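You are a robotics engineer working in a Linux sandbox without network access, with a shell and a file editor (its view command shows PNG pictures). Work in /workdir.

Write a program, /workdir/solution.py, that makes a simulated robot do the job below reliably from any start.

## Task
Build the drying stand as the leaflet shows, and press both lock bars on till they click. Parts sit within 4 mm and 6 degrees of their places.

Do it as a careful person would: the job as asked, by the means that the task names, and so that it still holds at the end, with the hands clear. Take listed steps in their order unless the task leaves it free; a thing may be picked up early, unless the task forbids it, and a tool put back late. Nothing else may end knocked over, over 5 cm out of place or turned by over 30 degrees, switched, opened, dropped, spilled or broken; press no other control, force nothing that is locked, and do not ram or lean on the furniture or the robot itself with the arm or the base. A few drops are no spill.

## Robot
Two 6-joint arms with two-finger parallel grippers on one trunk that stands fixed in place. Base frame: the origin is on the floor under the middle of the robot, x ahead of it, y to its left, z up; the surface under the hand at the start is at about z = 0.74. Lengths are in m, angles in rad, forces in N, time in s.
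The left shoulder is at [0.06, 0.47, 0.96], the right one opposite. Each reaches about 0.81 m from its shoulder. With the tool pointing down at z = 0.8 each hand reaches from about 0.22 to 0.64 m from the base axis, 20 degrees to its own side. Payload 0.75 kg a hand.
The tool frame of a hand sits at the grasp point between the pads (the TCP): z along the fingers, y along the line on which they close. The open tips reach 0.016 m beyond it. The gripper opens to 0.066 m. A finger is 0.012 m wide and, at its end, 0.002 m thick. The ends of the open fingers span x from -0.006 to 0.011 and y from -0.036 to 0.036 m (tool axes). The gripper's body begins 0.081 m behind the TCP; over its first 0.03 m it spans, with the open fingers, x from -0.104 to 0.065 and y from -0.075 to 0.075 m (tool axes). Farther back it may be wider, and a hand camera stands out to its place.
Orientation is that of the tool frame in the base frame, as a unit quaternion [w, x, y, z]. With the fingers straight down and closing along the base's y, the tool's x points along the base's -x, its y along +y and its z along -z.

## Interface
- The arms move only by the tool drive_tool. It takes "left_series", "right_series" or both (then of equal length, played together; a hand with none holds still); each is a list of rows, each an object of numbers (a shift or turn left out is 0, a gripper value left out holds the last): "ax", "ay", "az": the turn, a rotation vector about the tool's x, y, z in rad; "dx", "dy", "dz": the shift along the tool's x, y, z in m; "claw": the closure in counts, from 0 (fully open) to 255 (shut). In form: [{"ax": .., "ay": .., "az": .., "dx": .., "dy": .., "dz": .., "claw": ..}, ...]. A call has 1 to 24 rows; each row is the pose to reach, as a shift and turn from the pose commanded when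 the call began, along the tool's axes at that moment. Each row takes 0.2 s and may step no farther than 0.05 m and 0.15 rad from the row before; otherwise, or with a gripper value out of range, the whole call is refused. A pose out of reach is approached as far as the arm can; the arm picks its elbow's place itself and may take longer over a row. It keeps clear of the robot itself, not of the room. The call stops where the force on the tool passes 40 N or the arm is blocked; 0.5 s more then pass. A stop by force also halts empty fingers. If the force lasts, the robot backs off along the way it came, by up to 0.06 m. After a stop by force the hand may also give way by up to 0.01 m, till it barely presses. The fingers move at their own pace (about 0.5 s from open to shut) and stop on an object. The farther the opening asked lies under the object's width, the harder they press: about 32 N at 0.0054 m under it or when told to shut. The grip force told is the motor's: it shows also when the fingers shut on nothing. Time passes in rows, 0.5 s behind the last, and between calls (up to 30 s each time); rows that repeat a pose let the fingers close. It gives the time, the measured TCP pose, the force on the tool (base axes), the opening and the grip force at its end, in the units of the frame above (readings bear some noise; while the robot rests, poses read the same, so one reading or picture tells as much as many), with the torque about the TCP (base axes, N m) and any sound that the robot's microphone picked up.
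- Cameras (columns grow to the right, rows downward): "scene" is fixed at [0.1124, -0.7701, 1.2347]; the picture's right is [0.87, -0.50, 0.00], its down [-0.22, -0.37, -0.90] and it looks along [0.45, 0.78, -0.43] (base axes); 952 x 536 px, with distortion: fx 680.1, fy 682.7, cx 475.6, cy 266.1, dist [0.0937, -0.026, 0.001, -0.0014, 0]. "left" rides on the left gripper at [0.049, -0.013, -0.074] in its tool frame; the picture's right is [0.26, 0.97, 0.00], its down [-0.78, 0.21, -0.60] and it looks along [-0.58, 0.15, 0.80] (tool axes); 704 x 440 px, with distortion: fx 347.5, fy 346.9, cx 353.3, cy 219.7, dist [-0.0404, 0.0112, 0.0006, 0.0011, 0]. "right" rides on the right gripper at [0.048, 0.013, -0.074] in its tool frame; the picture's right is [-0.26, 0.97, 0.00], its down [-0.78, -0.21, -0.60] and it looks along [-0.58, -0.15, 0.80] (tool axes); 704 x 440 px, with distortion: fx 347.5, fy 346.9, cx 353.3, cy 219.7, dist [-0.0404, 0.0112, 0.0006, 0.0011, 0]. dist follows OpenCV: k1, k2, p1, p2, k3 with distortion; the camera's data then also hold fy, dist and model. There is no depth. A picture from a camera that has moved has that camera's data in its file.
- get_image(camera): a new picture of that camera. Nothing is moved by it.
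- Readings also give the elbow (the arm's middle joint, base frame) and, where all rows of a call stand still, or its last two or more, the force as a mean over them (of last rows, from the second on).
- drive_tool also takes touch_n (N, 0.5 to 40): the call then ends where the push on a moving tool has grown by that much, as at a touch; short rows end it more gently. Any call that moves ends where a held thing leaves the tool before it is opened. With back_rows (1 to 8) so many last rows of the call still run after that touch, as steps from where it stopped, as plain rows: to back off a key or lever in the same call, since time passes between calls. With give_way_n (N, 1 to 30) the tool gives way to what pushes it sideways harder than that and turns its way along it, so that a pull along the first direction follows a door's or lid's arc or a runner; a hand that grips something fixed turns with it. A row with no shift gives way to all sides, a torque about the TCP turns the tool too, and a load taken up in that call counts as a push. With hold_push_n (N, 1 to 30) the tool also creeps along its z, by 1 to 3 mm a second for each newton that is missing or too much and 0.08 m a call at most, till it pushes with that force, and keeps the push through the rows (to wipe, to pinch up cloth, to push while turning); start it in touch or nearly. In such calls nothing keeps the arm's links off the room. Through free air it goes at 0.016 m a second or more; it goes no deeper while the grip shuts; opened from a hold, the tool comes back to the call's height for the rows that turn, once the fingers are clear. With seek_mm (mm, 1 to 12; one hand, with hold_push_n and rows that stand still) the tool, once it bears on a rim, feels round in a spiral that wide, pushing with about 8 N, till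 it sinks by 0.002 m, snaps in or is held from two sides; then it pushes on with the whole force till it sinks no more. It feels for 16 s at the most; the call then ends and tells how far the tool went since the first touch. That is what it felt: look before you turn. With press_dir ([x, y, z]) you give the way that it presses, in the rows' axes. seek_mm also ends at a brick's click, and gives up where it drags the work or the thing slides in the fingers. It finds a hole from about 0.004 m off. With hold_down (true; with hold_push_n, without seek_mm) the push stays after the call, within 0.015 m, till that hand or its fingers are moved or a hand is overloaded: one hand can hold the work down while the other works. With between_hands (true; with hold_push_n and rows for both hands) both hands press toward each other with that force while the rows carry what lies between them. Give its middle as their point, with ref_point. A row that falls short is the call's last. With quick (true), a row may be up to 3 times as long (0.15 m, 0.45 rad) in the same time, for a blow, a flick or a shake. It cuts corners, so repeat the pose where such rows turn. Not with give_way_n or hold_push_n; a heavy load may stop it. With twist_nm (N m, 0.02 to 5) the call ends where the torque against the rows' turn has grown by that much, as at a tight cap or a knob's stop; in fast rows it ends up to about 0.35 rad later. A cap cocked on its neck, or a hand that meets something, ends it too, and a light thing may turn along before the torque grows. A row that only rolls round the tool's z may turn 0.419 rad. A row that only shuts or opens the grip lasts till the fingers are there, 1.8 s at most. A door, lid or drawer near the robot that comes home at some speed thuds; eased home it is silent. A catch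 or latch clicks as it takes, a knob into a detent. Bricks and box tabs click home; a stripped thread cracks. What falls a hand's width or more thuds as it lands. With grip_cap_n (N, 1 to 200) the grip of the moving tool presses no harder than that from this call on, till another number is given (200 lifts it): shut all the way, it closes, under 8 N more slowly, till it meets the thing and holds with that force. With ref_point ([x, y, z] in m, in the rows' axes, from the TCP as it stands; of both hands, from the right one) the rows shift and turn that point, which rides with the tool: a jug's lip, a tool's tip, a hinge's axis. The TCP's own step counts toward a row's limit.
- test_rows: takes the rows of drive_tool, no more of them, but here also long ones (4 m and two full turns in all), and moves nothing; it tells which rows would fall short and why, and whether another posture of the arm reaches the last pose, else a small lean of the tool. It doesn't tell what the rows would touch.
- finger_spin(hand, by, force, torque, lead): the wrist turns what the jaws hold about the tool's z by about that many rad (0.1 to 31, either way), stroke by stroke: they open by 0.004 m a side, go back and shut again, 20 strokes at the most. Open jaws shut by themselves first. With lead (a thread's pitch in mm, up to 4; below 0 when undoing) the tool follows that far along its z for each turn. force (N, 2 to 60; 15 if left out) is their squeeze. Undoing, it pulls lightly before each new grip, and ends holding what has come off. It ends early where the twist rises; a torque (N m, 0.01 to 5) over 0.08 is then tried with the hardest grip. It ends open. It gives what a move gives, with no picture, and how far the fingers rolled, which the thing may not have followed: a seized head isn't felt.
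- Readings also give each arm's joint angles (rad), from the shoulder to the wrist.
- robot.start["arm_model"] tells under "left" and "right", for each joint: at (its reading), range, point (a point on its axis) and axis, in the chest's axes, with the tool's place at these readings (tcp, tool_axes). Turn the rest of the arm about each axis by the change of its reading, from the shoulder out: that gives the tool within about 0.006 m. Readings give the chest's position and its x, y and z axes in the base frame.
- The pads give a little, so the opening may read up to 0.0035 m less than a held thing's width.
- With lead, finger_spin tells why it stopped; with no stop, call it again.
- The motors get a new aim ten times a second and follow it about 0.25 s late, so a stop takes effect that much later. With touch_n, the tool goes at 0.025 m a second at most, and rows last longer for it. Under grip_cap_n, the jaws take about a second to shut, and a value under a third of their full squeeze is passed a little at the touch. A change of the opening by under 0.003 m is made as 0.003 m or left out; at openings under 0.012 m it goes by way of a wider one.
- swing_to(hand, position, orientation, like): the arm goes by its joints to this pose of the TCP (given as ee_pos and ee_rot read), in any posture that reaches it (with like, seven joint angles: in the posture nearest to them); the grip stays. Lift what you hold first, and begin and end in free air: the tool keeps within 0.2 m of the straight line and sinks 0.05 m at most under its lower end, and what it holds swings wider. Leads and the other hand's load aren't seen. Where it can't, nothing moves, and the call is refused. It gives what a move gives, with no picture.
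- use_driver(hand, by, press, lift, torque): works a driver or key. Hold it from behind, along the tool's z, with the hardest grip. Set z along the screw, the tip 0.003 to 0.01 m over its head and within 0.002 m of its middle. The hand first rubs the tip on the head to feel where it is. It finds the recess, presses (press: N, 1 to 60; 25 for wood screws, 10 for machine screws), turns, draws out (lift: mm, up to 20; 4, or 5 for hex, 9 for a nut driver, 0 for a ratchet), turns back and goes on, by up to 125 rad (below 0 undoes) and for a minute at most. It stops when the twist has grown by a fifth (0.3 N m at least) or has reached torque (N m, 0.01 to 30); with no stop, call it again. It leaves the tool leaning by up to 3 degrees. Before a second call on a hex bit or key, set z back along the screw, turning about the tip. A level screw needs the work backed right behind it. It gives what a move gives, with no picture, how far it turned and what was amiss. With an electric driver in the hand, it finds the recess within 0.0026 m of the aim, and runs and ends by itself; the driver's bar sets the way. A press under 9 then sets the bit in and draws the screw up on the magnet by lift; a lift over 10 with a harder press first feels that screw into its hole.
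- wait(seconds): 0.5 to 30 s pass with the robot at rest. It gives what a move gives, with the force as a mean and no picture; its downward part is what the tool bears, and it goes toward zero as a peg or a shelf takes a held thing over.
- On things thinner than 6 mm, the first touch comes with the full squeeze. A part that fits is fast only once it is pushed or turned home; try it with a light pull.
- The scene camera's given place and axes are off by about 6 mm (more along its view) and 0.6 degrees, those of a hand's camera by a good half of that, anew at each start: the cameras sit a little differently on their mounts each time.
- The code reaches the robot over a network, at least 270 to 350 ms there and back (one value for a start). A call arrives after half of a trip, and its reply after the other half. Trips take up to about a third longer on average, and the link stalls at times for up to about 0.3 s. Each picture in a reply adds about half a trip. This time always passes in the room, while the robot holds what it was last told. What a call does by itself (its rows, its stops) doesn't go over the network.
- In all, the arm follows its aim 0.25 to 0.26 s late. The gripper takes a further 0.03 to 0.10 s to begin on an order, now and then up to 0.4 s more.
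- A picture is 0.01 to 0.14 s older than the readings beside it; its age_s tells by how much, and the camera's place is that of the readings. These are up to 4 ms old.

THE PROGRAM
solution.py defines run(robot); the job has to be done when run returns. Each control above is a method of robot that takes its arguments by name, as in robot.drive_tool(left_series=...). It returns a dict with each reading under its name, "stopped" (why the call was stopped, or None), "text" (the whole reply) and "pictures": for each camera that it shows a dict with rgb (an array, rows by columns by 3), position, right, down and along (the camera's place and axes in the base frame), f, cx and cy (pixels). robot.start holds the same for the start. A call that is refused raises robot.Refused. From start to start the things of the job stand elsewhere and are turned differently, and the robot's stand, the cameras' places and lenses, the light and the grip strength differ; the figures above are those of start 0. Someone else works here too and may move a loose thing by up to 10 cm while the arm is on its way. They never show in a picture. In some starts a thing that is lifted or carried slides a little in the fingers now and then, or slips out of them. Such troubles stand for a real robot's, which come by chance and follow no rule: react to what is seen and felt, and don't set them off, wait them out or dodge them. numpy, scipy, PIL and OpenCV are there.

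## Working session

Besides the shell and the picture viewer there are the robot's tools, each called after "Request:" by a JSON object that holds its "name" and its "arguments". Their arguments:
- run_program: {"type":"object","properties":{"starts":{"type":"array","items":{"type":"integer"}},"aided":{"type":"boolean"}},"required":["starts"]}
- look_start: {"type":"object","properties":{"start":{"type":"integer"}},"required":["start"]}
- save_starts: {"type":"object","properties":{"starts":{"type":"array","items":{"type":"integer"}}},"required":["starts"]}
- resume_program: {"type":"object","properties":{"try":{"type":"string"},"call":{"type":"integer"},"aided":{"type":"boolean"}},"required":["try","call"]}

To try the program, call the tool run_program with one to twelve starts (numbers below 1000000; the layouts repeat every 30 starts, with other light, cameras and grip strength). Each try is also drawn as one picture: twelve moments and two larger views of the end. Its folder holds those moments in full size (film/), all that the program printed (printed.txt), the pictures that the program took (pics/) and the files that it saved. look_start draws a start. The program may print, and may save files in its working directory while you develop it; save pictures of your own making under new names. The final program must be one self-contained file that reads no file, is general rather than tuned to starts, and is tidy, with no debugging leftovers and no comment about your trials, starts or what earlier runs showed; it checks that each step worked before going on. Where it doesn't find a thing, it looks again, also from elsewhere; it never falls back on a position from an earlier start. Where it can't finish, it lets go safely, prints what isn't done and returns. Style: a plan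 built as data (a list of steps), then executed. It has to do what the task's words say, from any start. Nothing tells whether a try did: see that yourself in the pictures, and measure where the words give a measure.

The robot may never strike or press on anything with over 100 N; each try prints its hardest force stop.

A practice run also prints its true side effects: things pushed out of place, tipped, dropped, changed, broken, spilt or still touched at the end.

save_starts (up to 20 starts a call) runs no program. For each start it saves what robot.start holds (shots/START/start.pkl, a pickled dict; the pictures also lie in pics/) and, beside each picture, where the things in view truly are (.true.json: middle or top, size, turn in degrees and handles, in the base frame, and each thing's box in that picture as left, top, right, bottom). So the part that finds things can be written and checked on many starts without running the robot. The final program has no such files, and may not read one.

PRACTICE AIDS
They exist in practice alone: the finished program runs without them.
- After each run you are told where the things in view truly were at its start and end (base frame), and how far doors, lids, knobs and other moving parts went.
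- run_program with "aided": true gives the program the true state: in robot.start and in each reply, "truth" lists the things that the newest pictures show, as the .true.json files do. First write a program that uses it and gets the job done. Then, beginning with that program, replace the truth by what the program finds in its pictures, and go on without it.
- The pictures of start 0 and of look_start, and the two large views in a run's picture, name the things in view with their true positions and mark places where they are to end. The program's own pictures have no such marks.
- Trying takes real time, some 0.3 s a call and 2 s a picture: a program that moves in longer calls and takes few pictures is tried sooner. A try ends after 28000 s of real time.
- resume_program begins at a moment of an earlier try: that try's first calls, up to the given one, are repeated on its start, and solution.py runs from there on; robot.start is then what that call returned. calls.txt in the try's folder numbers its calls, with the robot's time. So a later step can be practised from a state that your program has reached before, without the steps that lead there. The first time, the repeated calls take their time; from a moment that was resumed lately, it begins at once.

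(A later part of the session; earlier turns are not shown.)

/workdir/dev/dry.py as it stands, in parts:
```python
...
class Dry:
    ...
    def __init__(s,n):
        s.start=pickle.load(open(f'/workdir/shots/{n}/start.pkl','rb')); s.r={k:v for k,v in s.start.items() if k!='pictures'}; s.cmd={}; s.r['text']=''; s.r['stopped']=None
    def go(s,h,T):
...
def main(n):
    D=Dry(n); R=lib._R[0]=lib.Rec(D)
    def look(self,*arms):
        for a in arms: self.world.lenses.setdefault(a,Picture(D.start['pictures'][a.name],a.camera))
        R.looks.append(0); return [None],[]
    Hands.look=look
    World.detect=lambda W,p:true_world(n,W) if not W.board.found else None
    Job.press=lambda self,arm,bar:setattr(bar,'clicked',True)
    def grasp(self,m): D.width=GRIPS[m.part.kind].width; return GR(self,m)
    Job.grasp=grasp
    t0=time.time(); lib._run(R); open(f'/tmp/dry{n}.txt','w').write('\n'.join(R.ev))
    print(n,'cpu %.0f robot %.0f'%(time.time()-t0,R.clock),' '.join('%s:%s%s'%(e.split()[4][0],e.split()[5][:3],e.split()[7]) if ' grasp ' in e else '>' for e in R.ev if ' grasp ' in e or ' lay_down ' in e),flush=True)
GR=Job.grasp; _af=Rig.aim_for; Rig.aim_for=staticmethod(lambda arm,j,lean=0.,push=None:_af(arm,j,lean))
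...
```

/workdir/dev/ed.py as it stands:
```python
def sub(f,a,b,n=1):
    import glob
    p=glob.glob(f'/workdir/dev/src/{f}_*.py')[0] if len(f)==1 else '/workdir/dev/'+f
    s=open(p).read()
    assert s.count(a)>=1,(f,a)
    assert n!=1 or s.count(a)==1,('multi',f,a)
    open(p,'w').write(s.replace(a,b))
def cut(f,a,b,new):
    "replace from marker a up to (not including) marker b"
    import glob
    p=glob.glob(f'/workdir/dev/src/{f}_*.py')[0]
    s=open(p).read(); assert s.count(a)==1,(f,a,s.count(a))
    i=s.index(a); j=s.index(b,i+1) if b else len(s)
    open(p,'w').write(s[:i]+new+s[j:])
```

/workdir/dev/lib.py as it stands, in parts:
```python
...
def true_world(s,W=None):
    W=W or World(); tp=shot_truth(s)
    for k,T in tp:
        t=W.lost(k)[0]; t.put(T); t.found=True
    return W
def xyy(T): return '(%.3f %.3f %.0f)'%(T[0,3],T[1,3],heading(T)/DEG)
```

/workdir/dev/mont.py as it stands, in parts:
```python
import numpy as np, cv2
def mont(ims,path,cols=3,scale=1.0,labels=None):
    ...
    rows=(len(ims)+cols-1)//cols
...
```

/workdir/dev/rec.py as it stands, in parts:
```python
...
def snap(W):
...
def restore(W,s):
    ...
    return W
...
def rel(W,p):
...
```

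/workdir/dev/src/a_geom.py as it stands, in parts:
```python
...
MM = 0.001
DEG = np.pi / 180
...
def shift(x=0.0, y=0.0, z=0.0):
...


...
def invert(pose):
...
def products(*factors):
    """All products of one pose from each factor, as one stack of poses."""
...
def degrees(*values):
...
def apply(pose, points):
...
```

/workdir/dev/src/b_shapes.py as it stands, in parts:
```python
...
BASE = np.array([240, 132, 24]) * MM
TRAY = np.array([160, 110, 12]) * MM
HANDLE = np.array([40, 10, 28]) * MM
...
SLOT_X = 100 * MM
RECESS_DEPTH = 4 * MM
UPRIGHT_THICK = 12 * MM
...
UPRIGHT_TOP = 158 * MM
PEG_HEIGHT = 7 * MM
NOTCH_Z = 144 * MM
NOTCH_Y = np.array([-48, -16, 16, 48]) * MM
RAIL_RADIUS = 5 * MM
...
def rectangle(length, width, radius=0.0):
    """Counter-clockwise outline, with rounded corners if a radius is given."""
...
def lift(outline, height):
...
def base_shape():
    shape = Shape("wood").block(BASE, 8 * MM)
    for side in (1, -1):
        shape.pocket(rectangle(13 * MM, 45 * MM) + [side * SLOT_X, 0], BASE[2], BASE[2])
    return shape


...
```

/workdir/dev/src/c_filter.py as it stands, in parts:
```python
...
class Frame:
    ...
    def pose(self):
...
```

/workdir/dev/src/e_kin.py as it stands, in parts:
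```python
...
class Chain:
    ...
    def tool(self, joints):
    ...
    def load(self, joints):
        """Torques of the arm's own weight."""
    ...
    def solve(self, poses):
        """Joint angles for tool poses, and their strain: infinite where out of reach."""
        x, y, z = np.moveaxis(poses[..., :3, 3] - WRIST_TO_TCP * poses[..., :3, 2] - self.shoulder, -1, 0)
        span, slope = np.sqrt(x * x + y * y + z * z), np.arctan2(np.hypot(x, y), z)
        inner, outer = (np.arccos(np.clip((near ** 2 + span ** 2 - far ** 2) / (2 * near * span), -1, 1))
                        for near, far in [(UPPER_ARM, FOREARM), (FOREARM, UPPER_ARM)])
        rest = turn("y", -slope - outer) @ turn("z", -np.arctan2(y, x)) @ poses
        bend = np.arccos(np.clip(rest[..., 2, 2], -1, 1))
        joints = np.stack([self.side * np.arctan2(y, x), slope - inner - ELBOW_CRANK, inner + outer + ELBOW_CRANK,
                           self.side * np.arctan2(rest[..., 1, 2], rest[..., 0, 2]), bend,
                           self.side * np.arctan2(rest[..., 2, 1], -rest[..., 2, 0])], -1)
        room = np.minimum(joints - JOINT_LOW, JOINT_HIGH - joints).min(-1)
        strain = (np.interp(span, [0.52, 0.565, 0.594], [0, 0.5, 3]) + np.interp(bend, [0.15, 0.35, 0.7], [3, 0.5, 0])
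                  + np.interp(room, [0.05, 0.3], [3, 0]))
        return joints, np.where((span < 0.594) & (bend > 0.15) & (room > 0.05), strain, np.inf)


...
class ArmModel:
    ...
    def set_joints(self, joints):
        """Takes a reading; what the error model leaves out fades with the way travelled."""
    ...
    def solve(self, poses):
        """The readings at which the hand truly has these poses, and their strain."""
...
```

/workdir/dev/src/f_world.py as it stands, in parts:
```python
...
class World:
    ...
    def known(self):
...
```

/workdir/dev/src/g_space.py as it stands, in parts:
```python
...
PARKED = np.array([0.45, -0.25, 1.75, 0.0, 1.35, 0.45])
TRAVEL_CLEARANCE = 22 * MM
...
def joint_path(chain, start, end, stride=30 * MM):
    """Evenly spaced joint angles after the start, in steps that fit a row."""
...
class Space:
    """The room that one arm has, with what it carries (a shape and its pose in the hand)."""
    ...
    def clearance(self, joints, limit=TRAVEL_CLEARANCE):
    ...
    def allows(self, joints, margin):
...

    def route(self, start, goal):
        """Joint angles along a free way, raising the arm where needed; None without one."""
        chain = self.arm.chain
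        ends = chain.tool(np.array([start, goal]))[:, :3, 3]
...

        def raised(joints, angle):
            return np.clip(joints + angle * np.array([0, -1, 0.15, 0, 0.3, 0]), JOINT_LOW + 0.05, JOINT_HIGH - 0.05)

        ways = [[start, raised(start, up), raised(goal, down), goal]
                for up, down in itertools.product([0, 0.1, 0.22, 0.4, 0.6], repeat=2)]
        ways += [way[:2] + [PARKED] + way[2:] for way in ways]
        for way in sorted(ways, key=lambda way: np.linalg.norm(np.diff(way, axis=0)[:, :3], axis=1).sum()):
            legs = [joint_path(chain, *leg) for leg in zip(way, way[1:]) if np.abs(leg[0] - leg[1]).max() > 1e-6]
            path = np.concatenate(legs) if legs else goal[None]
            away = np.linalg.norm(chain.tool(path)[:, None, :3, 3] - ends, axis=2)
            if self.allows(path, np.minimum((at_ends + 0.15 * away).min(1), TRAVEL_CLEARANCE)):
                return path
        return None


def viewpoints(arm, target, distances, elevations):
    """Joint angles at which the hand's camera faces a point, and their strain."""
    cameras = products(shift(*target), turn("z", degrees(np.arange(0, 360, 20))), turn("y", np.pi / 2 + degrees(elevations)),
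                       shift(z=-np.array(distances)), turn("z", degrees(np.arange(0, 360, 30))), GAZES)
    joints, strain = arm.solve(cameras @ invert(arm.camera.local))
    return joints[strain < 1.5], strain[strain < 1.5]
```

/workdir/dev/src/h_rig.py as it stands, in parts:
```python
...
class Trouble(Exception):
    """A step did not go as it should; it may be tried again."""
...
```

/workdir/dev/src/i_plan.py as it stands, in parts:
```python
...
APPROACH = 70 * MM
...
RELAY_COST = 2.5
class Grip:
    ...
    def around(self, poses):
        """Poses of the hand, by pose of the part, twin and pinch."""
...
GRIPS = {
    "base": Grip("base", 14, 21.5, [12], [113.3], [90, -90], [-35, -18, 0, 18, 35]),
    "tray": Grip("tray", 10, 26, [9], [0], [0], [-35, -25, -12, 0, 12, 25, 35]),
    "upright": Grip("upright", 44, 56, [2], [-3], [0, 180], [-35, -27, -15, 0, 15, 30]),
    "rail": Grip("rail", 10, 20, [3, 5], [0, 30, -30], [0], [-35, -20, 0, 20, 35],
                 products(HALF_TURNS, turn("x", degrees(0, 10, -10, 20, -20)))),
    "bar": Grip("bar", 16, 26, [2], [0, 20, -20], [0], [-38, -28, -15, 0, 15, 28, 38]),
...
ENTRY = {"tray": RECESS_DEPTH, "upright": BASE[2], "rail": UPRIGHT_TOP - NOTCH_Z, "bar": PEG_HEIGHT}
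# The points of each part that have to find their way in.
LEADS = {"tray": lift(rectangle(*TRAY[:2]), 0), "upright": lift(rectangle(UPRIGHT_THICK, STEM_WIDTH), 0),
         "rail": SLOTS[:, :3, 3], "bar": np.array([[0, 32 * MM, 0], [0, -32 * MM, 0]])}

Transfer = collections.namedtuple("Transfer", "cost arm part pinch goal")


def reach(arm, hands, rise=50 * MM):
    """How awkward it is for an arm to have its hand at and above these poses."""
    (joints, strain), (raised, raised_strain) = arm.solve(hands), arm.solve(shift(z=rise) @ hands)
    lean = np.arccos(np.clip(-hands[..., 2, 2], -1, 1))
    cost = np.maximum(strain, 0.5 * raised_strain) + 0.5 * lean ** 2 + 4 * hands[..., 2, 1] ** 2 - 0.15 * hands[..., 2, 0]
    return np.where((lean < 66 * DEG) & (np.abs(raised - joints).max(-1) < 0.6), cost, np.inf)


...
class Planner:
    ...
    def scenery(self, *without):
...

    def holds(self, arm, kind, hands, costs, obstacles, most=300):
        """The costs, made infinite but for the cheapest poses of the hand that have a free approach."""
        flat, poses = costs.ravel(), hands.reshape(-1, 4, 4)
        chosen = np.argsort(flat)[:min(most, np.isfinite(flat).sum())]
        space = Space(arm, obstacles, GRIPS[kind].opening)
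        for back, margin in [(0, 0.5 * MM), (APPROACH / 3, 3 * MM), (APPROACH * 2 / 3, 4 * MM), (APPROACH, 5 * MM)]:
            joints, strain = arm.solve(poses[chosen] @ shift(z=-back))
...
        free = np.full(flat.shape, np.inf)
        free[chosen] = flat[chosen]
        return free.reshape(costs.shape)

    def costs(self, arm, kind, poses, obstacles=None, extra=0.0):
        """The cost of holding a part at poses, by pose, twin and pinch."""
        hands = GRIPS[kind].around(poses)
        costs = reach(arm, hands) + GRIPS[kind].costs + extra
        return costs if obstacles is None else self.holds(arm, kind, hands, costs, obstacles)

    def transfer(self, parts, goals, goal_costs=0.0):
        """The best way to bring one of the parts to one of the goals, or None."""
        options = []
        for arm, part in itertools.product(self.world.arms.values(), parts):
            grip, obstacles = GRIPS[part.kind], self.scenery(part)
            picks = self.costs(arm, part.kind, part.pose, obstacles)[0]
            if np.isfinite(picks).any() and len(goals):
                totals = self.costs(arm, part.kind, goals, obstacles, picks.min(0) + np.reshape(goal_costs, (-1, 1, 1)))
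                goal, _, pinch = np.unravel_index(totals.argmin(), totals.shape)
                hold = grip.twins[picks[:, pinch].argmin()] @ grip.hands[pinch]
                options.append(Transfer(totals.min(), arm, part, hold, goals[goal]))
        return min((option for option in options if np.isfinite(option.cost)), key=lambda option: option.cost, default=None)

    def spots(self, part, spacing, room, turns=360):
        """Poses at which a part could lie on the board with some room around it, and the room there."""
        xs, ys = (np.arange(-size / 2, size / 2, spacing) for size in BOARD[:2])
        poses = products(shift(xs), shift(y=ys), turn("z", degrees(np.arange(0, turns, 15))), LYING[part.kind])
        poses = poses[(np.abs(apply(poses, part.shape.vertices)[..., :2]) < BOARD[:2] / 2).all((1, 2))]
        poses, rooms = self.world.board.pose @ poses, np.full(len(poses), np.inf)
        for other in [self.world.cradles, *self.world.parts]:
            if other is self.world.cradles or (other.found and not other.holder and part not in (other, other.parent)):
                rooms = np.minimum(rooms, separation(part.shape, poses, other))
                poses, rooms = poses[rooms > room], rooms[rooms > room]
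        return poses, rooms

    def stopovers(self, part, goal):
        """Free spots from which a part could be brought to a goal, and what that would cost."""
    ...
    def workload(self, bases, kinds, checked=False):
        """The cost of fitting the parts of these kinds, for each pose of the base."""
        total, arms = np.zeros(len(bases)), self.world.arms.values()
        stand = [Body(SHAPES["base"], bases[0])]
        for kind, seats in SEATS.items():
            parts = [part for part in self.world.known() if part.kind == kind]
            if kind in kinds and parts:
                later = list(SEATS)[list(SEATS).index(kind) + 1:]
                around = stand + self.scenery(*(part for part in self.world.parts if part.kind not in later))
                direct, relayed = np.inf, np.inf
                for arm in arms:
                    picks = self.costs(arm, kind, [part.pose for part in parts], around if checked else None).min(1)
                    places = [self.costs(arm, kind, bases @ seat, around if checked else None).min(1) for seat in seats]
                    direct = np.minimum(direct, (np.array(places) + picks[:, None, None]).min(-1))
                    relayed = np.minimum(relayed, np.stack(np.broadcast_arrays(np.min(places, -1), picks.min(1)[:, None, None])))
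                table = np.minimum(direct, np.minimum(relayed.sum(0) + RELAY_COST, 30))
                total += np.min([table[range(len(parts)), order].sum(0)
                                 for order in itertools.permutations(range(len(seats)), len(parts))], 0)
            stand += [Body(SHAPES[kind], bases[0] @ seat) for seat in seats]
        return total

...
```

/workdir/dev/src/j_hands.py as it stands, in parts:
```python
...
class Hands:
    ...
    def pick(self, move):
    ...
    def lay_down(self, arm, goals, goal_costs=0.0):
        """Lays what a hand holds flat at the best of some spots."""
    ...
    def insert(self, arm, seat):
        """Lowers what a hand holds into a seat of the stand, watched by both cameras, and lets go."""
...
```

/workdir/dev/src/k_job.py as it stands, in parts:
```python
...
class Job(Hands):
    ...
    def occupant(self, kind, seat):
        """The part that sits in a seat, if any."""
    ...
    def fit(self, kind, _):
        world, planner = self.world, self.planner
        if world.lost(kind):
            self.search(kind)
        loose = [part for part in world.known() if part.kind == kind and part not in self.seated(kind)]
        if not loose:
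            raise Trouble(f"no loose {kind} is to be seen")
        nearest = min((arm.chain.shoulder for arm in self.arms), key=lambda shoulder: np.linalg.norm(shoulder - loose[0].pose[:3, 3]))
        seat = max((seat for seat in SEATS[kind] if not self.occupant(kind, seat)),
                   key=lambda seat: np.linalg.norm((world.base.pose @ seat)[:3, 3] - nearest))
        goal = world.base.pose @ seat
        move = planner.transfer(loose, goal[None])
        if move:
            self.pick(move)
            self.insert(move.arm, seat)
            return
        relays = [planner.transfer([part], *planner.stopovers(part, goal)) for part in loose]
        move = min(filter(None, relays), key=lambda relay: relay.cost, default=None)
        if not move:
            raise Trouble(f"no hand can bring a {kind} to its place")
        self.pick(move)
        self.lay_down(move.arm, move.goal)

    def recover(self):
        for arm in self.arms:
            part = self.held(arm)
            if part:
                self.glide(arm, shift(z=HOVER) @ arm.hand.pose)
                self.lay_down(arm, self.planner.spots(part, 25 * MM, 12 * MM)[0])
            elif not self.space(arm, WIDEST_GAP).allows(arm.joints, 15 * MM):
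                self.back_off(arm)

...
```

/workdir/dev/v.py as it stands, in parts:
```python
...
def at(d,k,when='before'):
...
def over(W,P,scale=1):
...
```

View /workdir/dev/m0.png

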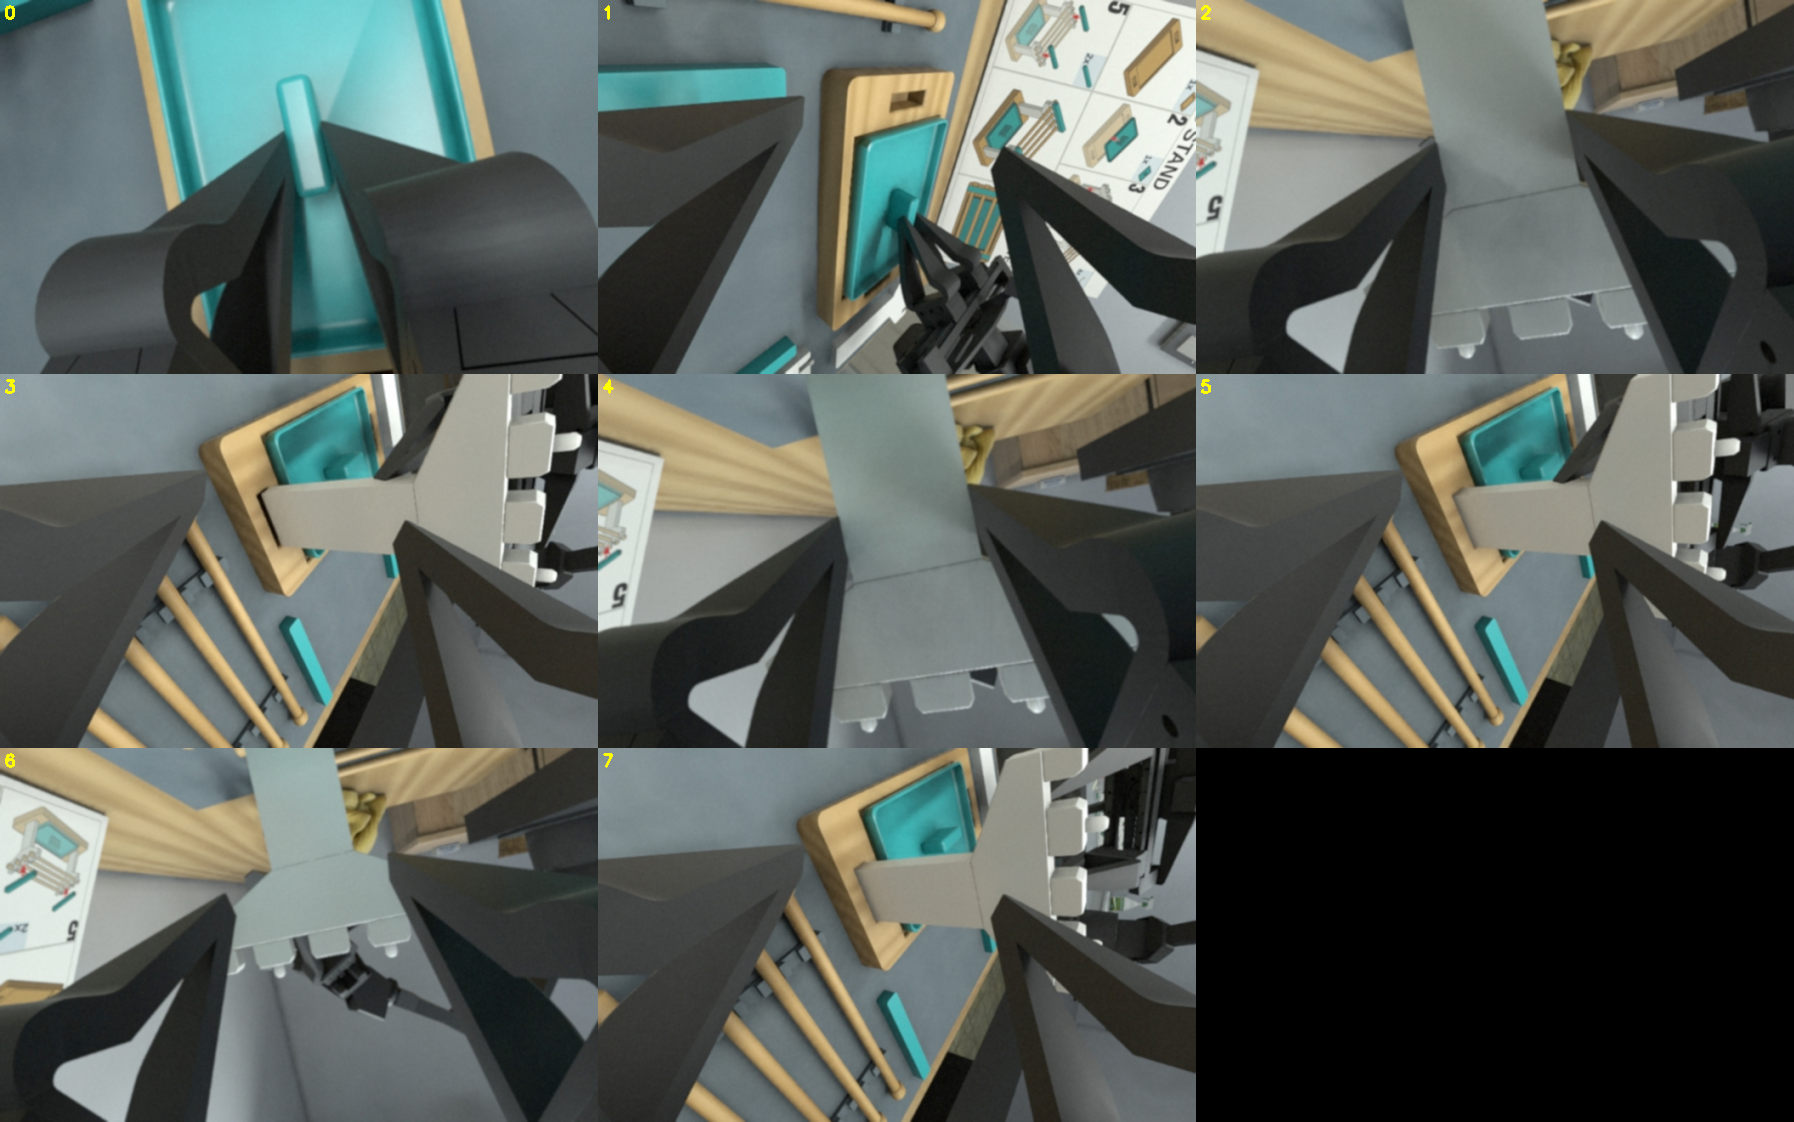

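```bash
cd /workdir/dev; cat > t.py <<'EOF'
from v import *
d=load('010_start2')
for k in (5,12,20):
    W,P,tp=at(d,k,'after')
    print(k,[(t['name'],t['centre'],t['size']) for t in tp if t['name'] in('drip tray','stand upright','bamboo stand base')][:4],[rel(W,p) for p in W.parts[1:4]])
ims=[]
for k,i,(x,y) in((12,1,(240,60)),(20,1,(220,0)),(20,1,(430,0)),(16,1,(230,20))):
    W,P,tp=at(d,k,'after'); ims.append(over(W,P,3)[i][y*3:y*3+750,x*3:x*3+750].copy())
mont(ims,'m0.png',2,1)
EOF
python t.py
```

```text
5 [('bamboo stand base', [0.483, -0.04, 0.758], [0.24, 0.132, 0.024]), ('drip tray', [0.318, -0.04, 0.76], [0.16, 0.11, 0.028]), ('stand upright', [0.326, -0.248, 0.752], [0.012, 0.13, 0.165]), ('stand upright', [0.522, -0.248, 0.752], [0.012, 0.13, 0.165])] ['tra[-0.3 -165.2 -19.3|0.1 0.0 2.0]', 'upr[108.6 -44.5 5.9|-69.1 69.1 69.3]', 'upr[108.3 -240.8 5.1|-69.2 69.1 69.2]']
12 [('bamboo stand base', [0.483, -0.04, 0.758], [0.24, 0.132, 0.024]), ('drip tray', [0.483, -0.04, 0.779], [0.16, 0.11, 0.028]), ('stand upright', [0.326, -0.248, 0.752], [0.012, 0.13, 0.165]), ('stand upright', [0.522, -0.248, 0.752], [0.012, 0.13, 0.165])] ['tra[0.5 0.4 0.9|0.1 0.2 0.3]', 'upr[108.7 -44.7 5.9|-69.3 -69.4 -69.1]', 'upr[108.8 -240.9 6.1|-69.5 69.3 69.3]']
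20 [('bamboo stand base', [0.483, -0.04, 0.758], [0.24, 0.132, 0.024]), ('drip tray', [0.483, -0.04, 0.779], [0.16, 0.11, 0.028]), ('stand upright', [0.484, 0.06, 0.834], [0.012, 0.13, 0.165]), ('stand upright', [0.522, -0.248, 0.752], [0.012, 0.13, 0.165])] ['tra[0.5 0.5 0.7|-0.1 0.1 0.1]', 'upr[107.9 -35.1 5.7|-69.4 69.2 69.2]', 'upr[0.0 0.3 5.8|-0.0 0.1 -0.3]']
```

View /workdir/dev/m0.png

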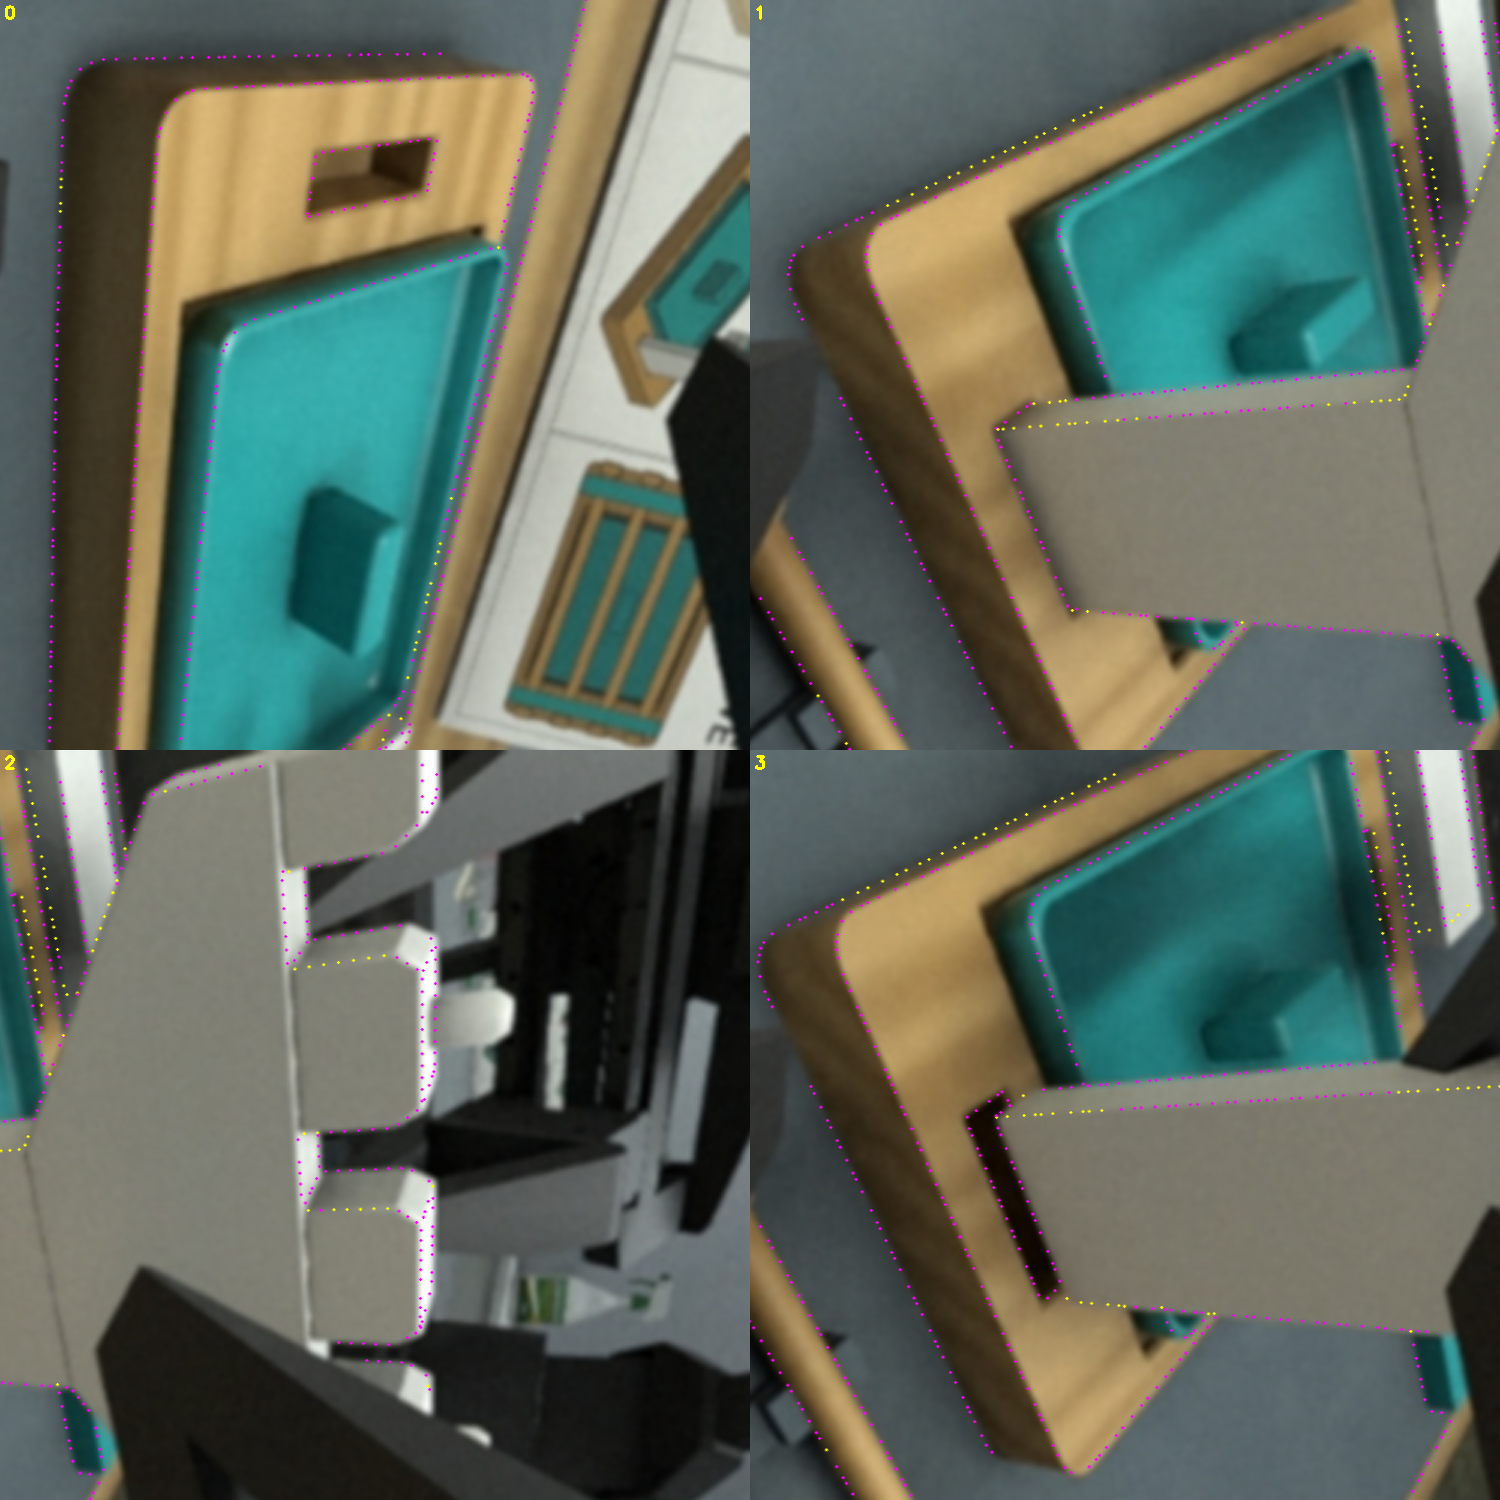

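```bash
cd /workdir/dev; python - <<'EOF'
from ed import *
sub('b','[160, 110, 12]','[160, 110, 14]'); sub('b','RECESS_DEPTH = 4 * MM','SLOT_DEPTH = 18 * MM\nRECESS_DEPTH = 5 * MM'); sub('b','BASE[2], BASE[2])','BASE[2], SLOT_DEPTH)')
cut('i','SLOTS = ','# The points of each','''SLOT_FLOOR = BASE[2] - SLOT_DEPTH
SLOTS = shift([SLOT_X, -SLOT_X], 0, SLOT_FLOOR)
SEATS = {"tray": shift(z=[BASE[2] - RECESS_DEPTH]), "upright": SLOTS,
         "rail": shift(0, NOTCH_Y, SLOT_FLOOR + NOTCH_Z + RAIL_RADIUS), "bar": SLOTS @ shift(z=UPRIGHT_TOP)}
ENTRY = {"tray": RECESS_DEPTH, "upright": SLOT_DEPTH, "rail": UPRIGHT_TOP - NOTCH_Z, "bar": PEG_HEIGHT}
''')
sub('i','"rail": SLOTS[:, :3, 3], "bar": np.array([[0, 32 * MM, 0], [0, -32 * MM, 0]])','"rail": lift(rectangle(2 * SLOT_X, 0), 0), "bar": lift(rectangle(0, 64 * MM), 0)')
cut('g','    def route(','def viewpoints','''    def route(self, start, goal):
        """Joint angles along a free way, by places above both ends where needed; None without one."""
        chain = self.arm.chain
        tools = chain.tool(np.array([start, goal]))
        at_ends = self.clearance([start, goal]) - 3 * MM

        def free_leg(first, last):
            leg = joint_path(chain, first, last)
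            away = np.linalg.norm(chain.tool(leg)[:, None, :3, 3] - tools[:, :3, 3], axis=2)
            return self.allows(leg, np.minimum((at_ends + 0.1 * away).min(1), TRAVEL_CLEARANCE))

        def exits(joints, tool):
            vias, strain = chain.solve(products(DETOURS, tool, shift(z=[0, -50 * MM])))
            vias = vias[np.isfinite(strain) & (np.abs(vias - joints).max(1) < 1.2)]
            return [joints, *(via for via in [*vias[1:], PARKED] if free_leg(joints, via))]

        if free_leg(start, goal):
            return joint_path(chain, start, goal)
        ways = [np.array([start, *vias, goal]) for vias in itertools.product(exits(start, tools[0]), exits(goal, tools[1]))]
        ways.sort(key=lambda way: np.linalg.norm(np.diff(way, axis=0)[:, :3], axis=1).sum())
        for way in ways[:20] + ways[20::1 + len(ways) // 150] + [np.array([start, PARKED, PARKED, goal])]:
            if all(free_leg(way[leg], way[leg + 1]) for leg in (1, 0, 2)):
                return np.concatenate([joint_path(chain, *leg) for leg in zip(way, way[1:])])
        return None


''')
sub('g','GAZES =','''DETOURS = products(shift(z=[0, 0.05, 0.11, 0.19]), shift([0, 0.06, -0.06, 0, 0], [0, 0, 0, 0.06, -0.06]))
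GAZES =''')
EOF
cat > top.py <<'EOF'
from lib import *
def top(W,extra=(),pts=()):
    im=np.full((560,800,3),255,np.uint8); uv=lambda p:np.c_[400-p[:,1]*900,560-(p[:,0]-0.15)*900].astype(np.int32)
    for t,c in [(t,(0,0,0)) for t in W.known()+[W.cradles]]+[(t,(255,0,0)) for t in extra]:
        for s in t.shape.solids: cv2.polylines(im,[cv2.convexHull(uv(apply(t.pose,s)))],True,c)
    for p in pts: cv2.circle(im,tuple(uv(p[None])[0].tolist()),2,(0,0,255),-1)
    return im
EOF
python - <<'EOF'
from ed import *
sub('dry.py',"    print(n,'cpu","    pickle.dump(lib.snap(R.job.world),open(f'/tmp/dry{n}.pkl','wb'))\n    print(n,'cpu")
EOF
(timeout 570 python dry.py 0 5 6 17 > o1.txt & timeout 570 python dry.py 13 14 16 22 24 > o2.txt; wait); cat o1.txt o2.txt | grep -v '^Not\|^The' | cut -c1-200 | uniq
cat > t.py <<'EOF'
from v import *
from top import top
mont([top(restore(World(),pickle.load(open(f'/tmp/dry{n}.pkl','rb')))) for n in (0,6,13)]+[top(restore(World(),load('010_start4')['end']))],'m0.png',2,0.8)
EOF
python t.py
```

```text
lay rail 1 into its notches: no hand can bring a rail to its place
0 cpu 21 robot 214 r:bas1.8 r:tra0.6 r:bas18.5 r:upr0.8 r:upr3.5 > r:upr0.9
5 cpu 19 robot 459 r:bas1.9 r:tra0.4 r:bas13.0 r:upr0.7 r:upr1.0 > r:upr0.7 l:rai3.1 l:rai1.8 l:rai1.2 l:rai0.9 r:bar1.0 r:bar1.2
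stand upright 2 in its slot: no hand can bring a upright to its place
6 cpu 17 robot 121 r:tra2.5 r:bas14.4 r:upr2.0
lay rail 4 into its notches: no hand can bring a rail to its place
17 cpu 22 robot 315 r:tra0.6 r:upr1.5 r:upr1.1 > r:upr0.7 l:rai2.0 l:rai1.2 l:rai0.9
stand upright 1 in its slot: no hand can bring a upright to its place
13 cpu 10 robot 87 l:tra2.2 l:bas8.0
14 cpu 28 robot 449 r:tra0.2 r:bas11.8 r:upr0.7 r:upr1.1 > r:upr1.0 r:rai2.2 l:rai1.7 l:rai1.3 l:rai0.9 r:bar0.6 r:bar1.0
16 cpu 18 robot 436 r:tra0.6 r:bas13.2 r:upr0.7 r:upr1.0 > r:upr0.7 l:rai3.1 l:rai1.8 l:rai1.3 l:rai1.8 r:bar1.0 r:bar1.2
lay rail 1 into its notches: the rail can't be put down as it is held
22 cpu 17 robot 491 r:tra2.0 r:upr5.8 r:upr1.4 > r:upr1.0 r:rai7.6 > r:rai1.4 l:rai2.3 l:rai1.7 l:rai2.0 r:bar0.7 l:bar1.5
24 cpu 21 robot 518 l:tra0.5 r:upr1.3 > l:upr0.6 r:upr0.6 l:rai0.5 l:rai0.4 l:rai0.4 l:rai0.3 l:bar0.4 > r:bar0.4 l:bar1.7
```

View /workdir/dev/m0.png

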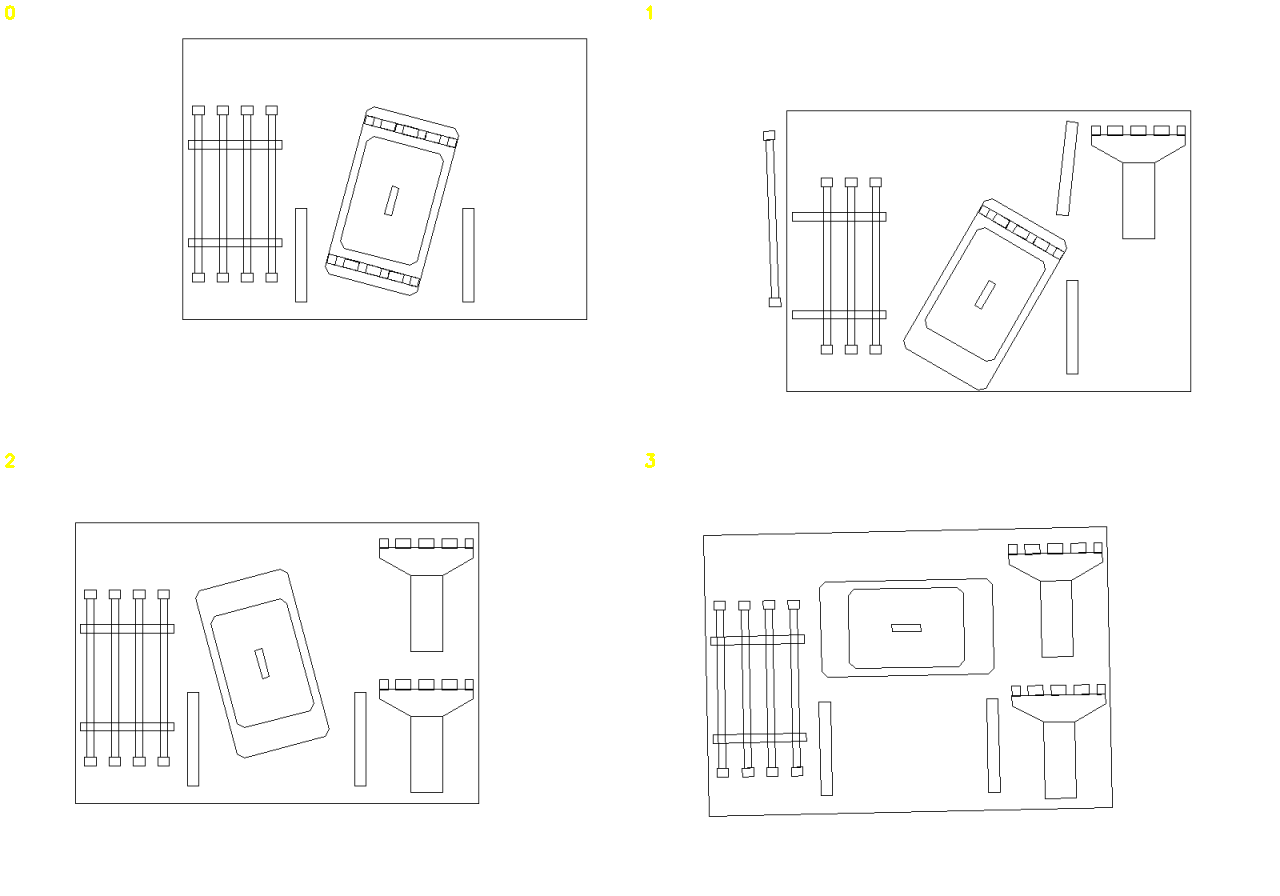

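```bash
cd /workdir/dev; python - <<'EOF'
from ed import *
sub('e','np.interp(span, [0.52, 0.565, 0.594], [0, 0.5, 3])','np.interp(span, [0.52, 0.565, 0.592, 0.6], [0, 0.5, 3, 9])')
sub('e','(span < 0.594)','(span < 0.6)')
sub('i','[0, 30, -30], [0], [-35, -20, 0, 20, 35],','[0, 30, -30, 60, -60], [0], [-35, -20, 0, 20, 35],')
sub('i','degrees(0, 10, -10, 20, -20)','degrees(0, 10, -10, 20, -20, 32, -32, 44, -44)')
sub('i','4 * hands[..., 2, 1] ** 2','2 * hands[..., 2, 1] ** 2')
sub('i','lean < 66 * DEG','lean < 95 * DEG')
cut('i','    def holds(self','    def costs(','''    def holds(self, arm, kind, hands, costs, obstacles, enough=60):
        """The costs, made infinite but for the cheapest poses of the hand that have a free approach."""
        flat, poses = costs.ravel(), hands.reshape(-1, 4, 4)
        order, free = np.argsort(flat)[:np.isfinite(flat).sum()], np.full(flat.shape, np.inf)
        space = Space(arm, obstacles, GRIPS[kind].opening)
        while len(order) and np.isfinite(free).sum() < enough:
            chosen, order = order[:200], order[200:]
            for back, margin in [(0, 0.5 * MM), (APPROACH / 3, 3 * MM), (APPROACH * 2 / 3, 4 * MM), (APPROACH, 5 * MM)]:
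                joints, strain = arm.solve(poses[chosen] @ shift(z=-back))
                chosen = chosen[np.isfinite(strain) & (space.clearance(joints, margin) >= margin)]
            free[chosen] = flat[chosen]
        return free.reshape(costs.shape)

''')
cut('i','    def transfer(self','    def spots(','''    def transfers(self, parts, targets):
        """For each target (goals, and their costs) the best way to bring one of the parts to one of its goals."""
        kind, best = parts[0].kind, [IMPOSSIBLE] * len(targets)
        for arm in self.world.arms.values():
            picks = np.array([self.costs(arm, kind, part.pose, self.scenery(part))[0] for part in parts])
            for index, (goals, goal_costs) in enumerate(targets):
                totals = self.costs(arm, kind, goals, self.scenery(*parts), picks.min((0, 1)) + np.reshape(goal_costs, (-1, 1, 1)))
                if totals.min(initial=np.inf) < best[index].cost:
                    goal, _, pinch = np.unravel_index(totals.argmin(), totals.shape)
                    part, twin = np.unravel_index(picks[..., pinch].argmin(), picks.shape[:2])
                    hold = GRIPS[kind].twins[twin] @ GRIPS[kind].hands[pinch]
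                    best[index] = Transfer(totals.min(), arm, parts[part], hold, np.reshape(goals, (-1, 4, 4))[goal])
        return best

    def relay(self, parts, goal):
        """The best way to lay one of the parts down where a new pinch can bring it to a goal."""
        move = min((self.transfers([part], [self.stopovers(part, goal)])[0] for part in parts), key=lambda move: move.cost)
        return move._replace(cost=move.cost + RELAY_COST / 2)

''')
sub('i','''"cost arm part pinch goal")
''','''"cost arm part pinch goal")
IMPOSSIBLE = Transfer(np.inf, None, None, None, None)
''')
cut('i','                direct, relayed = np.inf, np.inf','                total += ','''                table = 15.0
                for arm in arms:
                    picks = self.costs(arm, kind, [part.pose for part in parts]).min(1)
                    if checked:
                        picks = np.concatenate([self.costs(arm, kind, part.pose, around).min(1) for part in parts])
                    places = np.array([self.costs(arm, kind, bases @ seat, around if checked else None).min(1) for seat in seats])
                    relayed = places.min(-1) + picks.min(1)[:, None, None] + RELAY_COST
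                    table = np.minimum(table, np.minimum((places + picks[:, None, None]).min(-1), relayed))
''')
cut('k','        nearest = min(','    def recover','''        seats = [seat for seat in SEATS[kind] if not self.occupant(kind, seat)]
        moves = planner.transfers(loose, [(world.base.pose @ seat, 0.0) for seat in seats])
        move, seat = max(zip(moves, seats), key=lambda pair: pair[0].cost)
        relay = planner.relay(loose, world.base.pose @ seat) if move.cost > RELAY_COST else IMPOSSIBLE
        if relay.cost < move.cost:
            self.pick(relay)
            self.lay_down(relay.arm, relay.goal)
        elif move.part:
            self.pick(move)
            self.insert(move.arm, seat)
        else:
            raise Trouble(f"no hand can bring the {kind} to its place")

''')
sub('dry.py',"true_world(n,W) if","true_world(n%100,W) if"); sub('dry.py',"shots/{n}/start","shots/{n%100}/start")
sub('dry.py',"        R.looks.append(0); return","""        if n>=100 and not R.looks:
            g=np.random.default_rng(n); B=self.world.belief
            for a in self.arms:
                i=np.r_[a.root.block,a.linkage.block]; B.mean[i]=g.multivariate_normal(np.zeros(12),B.cov[np.ix_(i,i)]*0.6)
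                a.set_joints(a.joints)
        R.looks.append(0); return""")
EOF
cat > dryall.sh <<'EOF'
#!/bin/bash
cd /workdir/dev; echo "$@" | tr ' ' '\n' | xargs -P2 -I{} sh -c 'python dry.py {} > /tmp/dryout{}.txt 2>&1'
for n in "$@"; do grep -v '^Not\|^The' /tmp/dryout$n.txt | cut -c1-190 | uniq; done
EOF
chmod +x dryall.sh; time ./dryall.sh 0 4 6 13 17 22 24 7
```

```text
0 cpu 29 robot 492 r:bas1.8 r:tra0.6 r:bas18.5 r:upr0.9 r:upr8.0 > r:upr1.2 l:rai3.0 l:rai2.4 l:rai1.9 l:rai1.8 r:bar1.0 r:bar2.3
4 cpu 16 robot 451 l:tra1.5 r:upr3.0 > r:upr0.9 l:upr0.9 l:rai1.1 l:rai0.7 l:rai0.5 l:rai0.3 r:bar1.4 l:bar0.7
stand upright 2 in its slot: no hand can bring the upright to its place
6 cpu 26 robot 125 r:tra2.5 r:bas14.4 r:upr2.3
stand upright 1 in its slot: no hand can bring the upright to its place
13 cpu 14 robot 87 l:tra2.2 l:bas19.4
lay rail 4 into its notches: no hand can bring the rail to its place
17 cpu 37 robot 323 r:tra0.6 r:upr1.5 r:upr2.3 > r:upr0.9 l:rai1.6 l:rai1.0 l:rai0.8
22 cpu 31 robot 455 r:tra2.0 r:bas13.5 r:upr1.2 r:upr2.5 > r:upr0.7 l:rai1.7 l:rai1.3 l:rai1.1 l:rai1.2 r:bar1.2 l:bar1.1
24 cpu 32 robot 487 l:tra0.5 l:bas13.0 r:upr5.3 r:upr2.6 > r:upr0.8 l:rai0.3 l:rai0.2 l:rai0.2 l:rai0.2 r:bar1.8 > l:bar0.6 r:bar0.1
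7 cpu 39 robot 591 r:tra-0.0 r:upr2.2 > r:upr0.6 r:upr3.9 > l:upr1.4 r:rai0.7 r:rai1.1 r:rai2.5 l:rai2.0 r:bar2.4 r:bar0.0
real	2m0.020s
user	3m35.726s
sys	0m8.672s
```

```bash
cd /workdir/dev; cat > t.py <<'EOF'
from v import *
W=restore(World(),pickle.load(open('/tmp/dry17.pkl','rb'))); P=Planner(W); a=W.arms['left']
p=[p for p in W.parts if p.kind=='rail' and not p.parent][0]; print(xyy(invert(W.board.pose)@p.pose),p.pose[2,3])
H=GRIPS['rail'].around(p.pose)[0]
for tw in (0,1,2,3,4):
  for g in (2,27):
    q,_=a.solve(H[tw,g]); print(tw,g,[round(float(Space(a,[o],0.02).clearance(q)[0])*1e3,1) for o in (W.board,W.surroundings)],apply(a.poses(q,0.02)[3],a.fingers[0].shape.vertices)[0],apply(a.poses(q,0.02)[4],a.fingers[1].shape.vertices)[0])
EOF
python t.py
```

```text
(-0.008 0.289 0) 0.748
0 2 [-4.5, 1.5] [0.41   0.2598 0.743 ] [0.41   0.2382 0.743 ]
0 27 [-2.5, 3.5] [0.41   0.2598 0.745 ] [0.41   0.2382 0.745 ]
1 2 [-2.5, -0.5] [0.41   0.2605 0.745 ] [0.41   0.2392 0.7412]
1 27 [-3.8, 1.5] [0.41   0.2602 0.7469] [0.41   0.2389 0.7432]
2 2 [-2.5, -0.5] [0.41   0.2588 0.7412] [0.41   0.2375 0.745 ]
2 27 [-0.6, 1.5] [0.41   0.2591 0.7432] [0.41   0.2378 0.7469]
3 2 [-0.9, -2.3] [0.41   0.2609 0.747 ] [0.41   0.2406 0.7396]
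3 27 [-2.6, -0.4] [0.41   0.2602 0.7489] [0.41   0.2399 0.7415]
4 2 [-0.5, -2.3] [0.41   0.2574 0.7396] [0.41   0.2371 0.747 ]
4 27 [1.4, -0.4] [0.41   0.2581 0.7415] [0.41   0.2378 0.7489]
```

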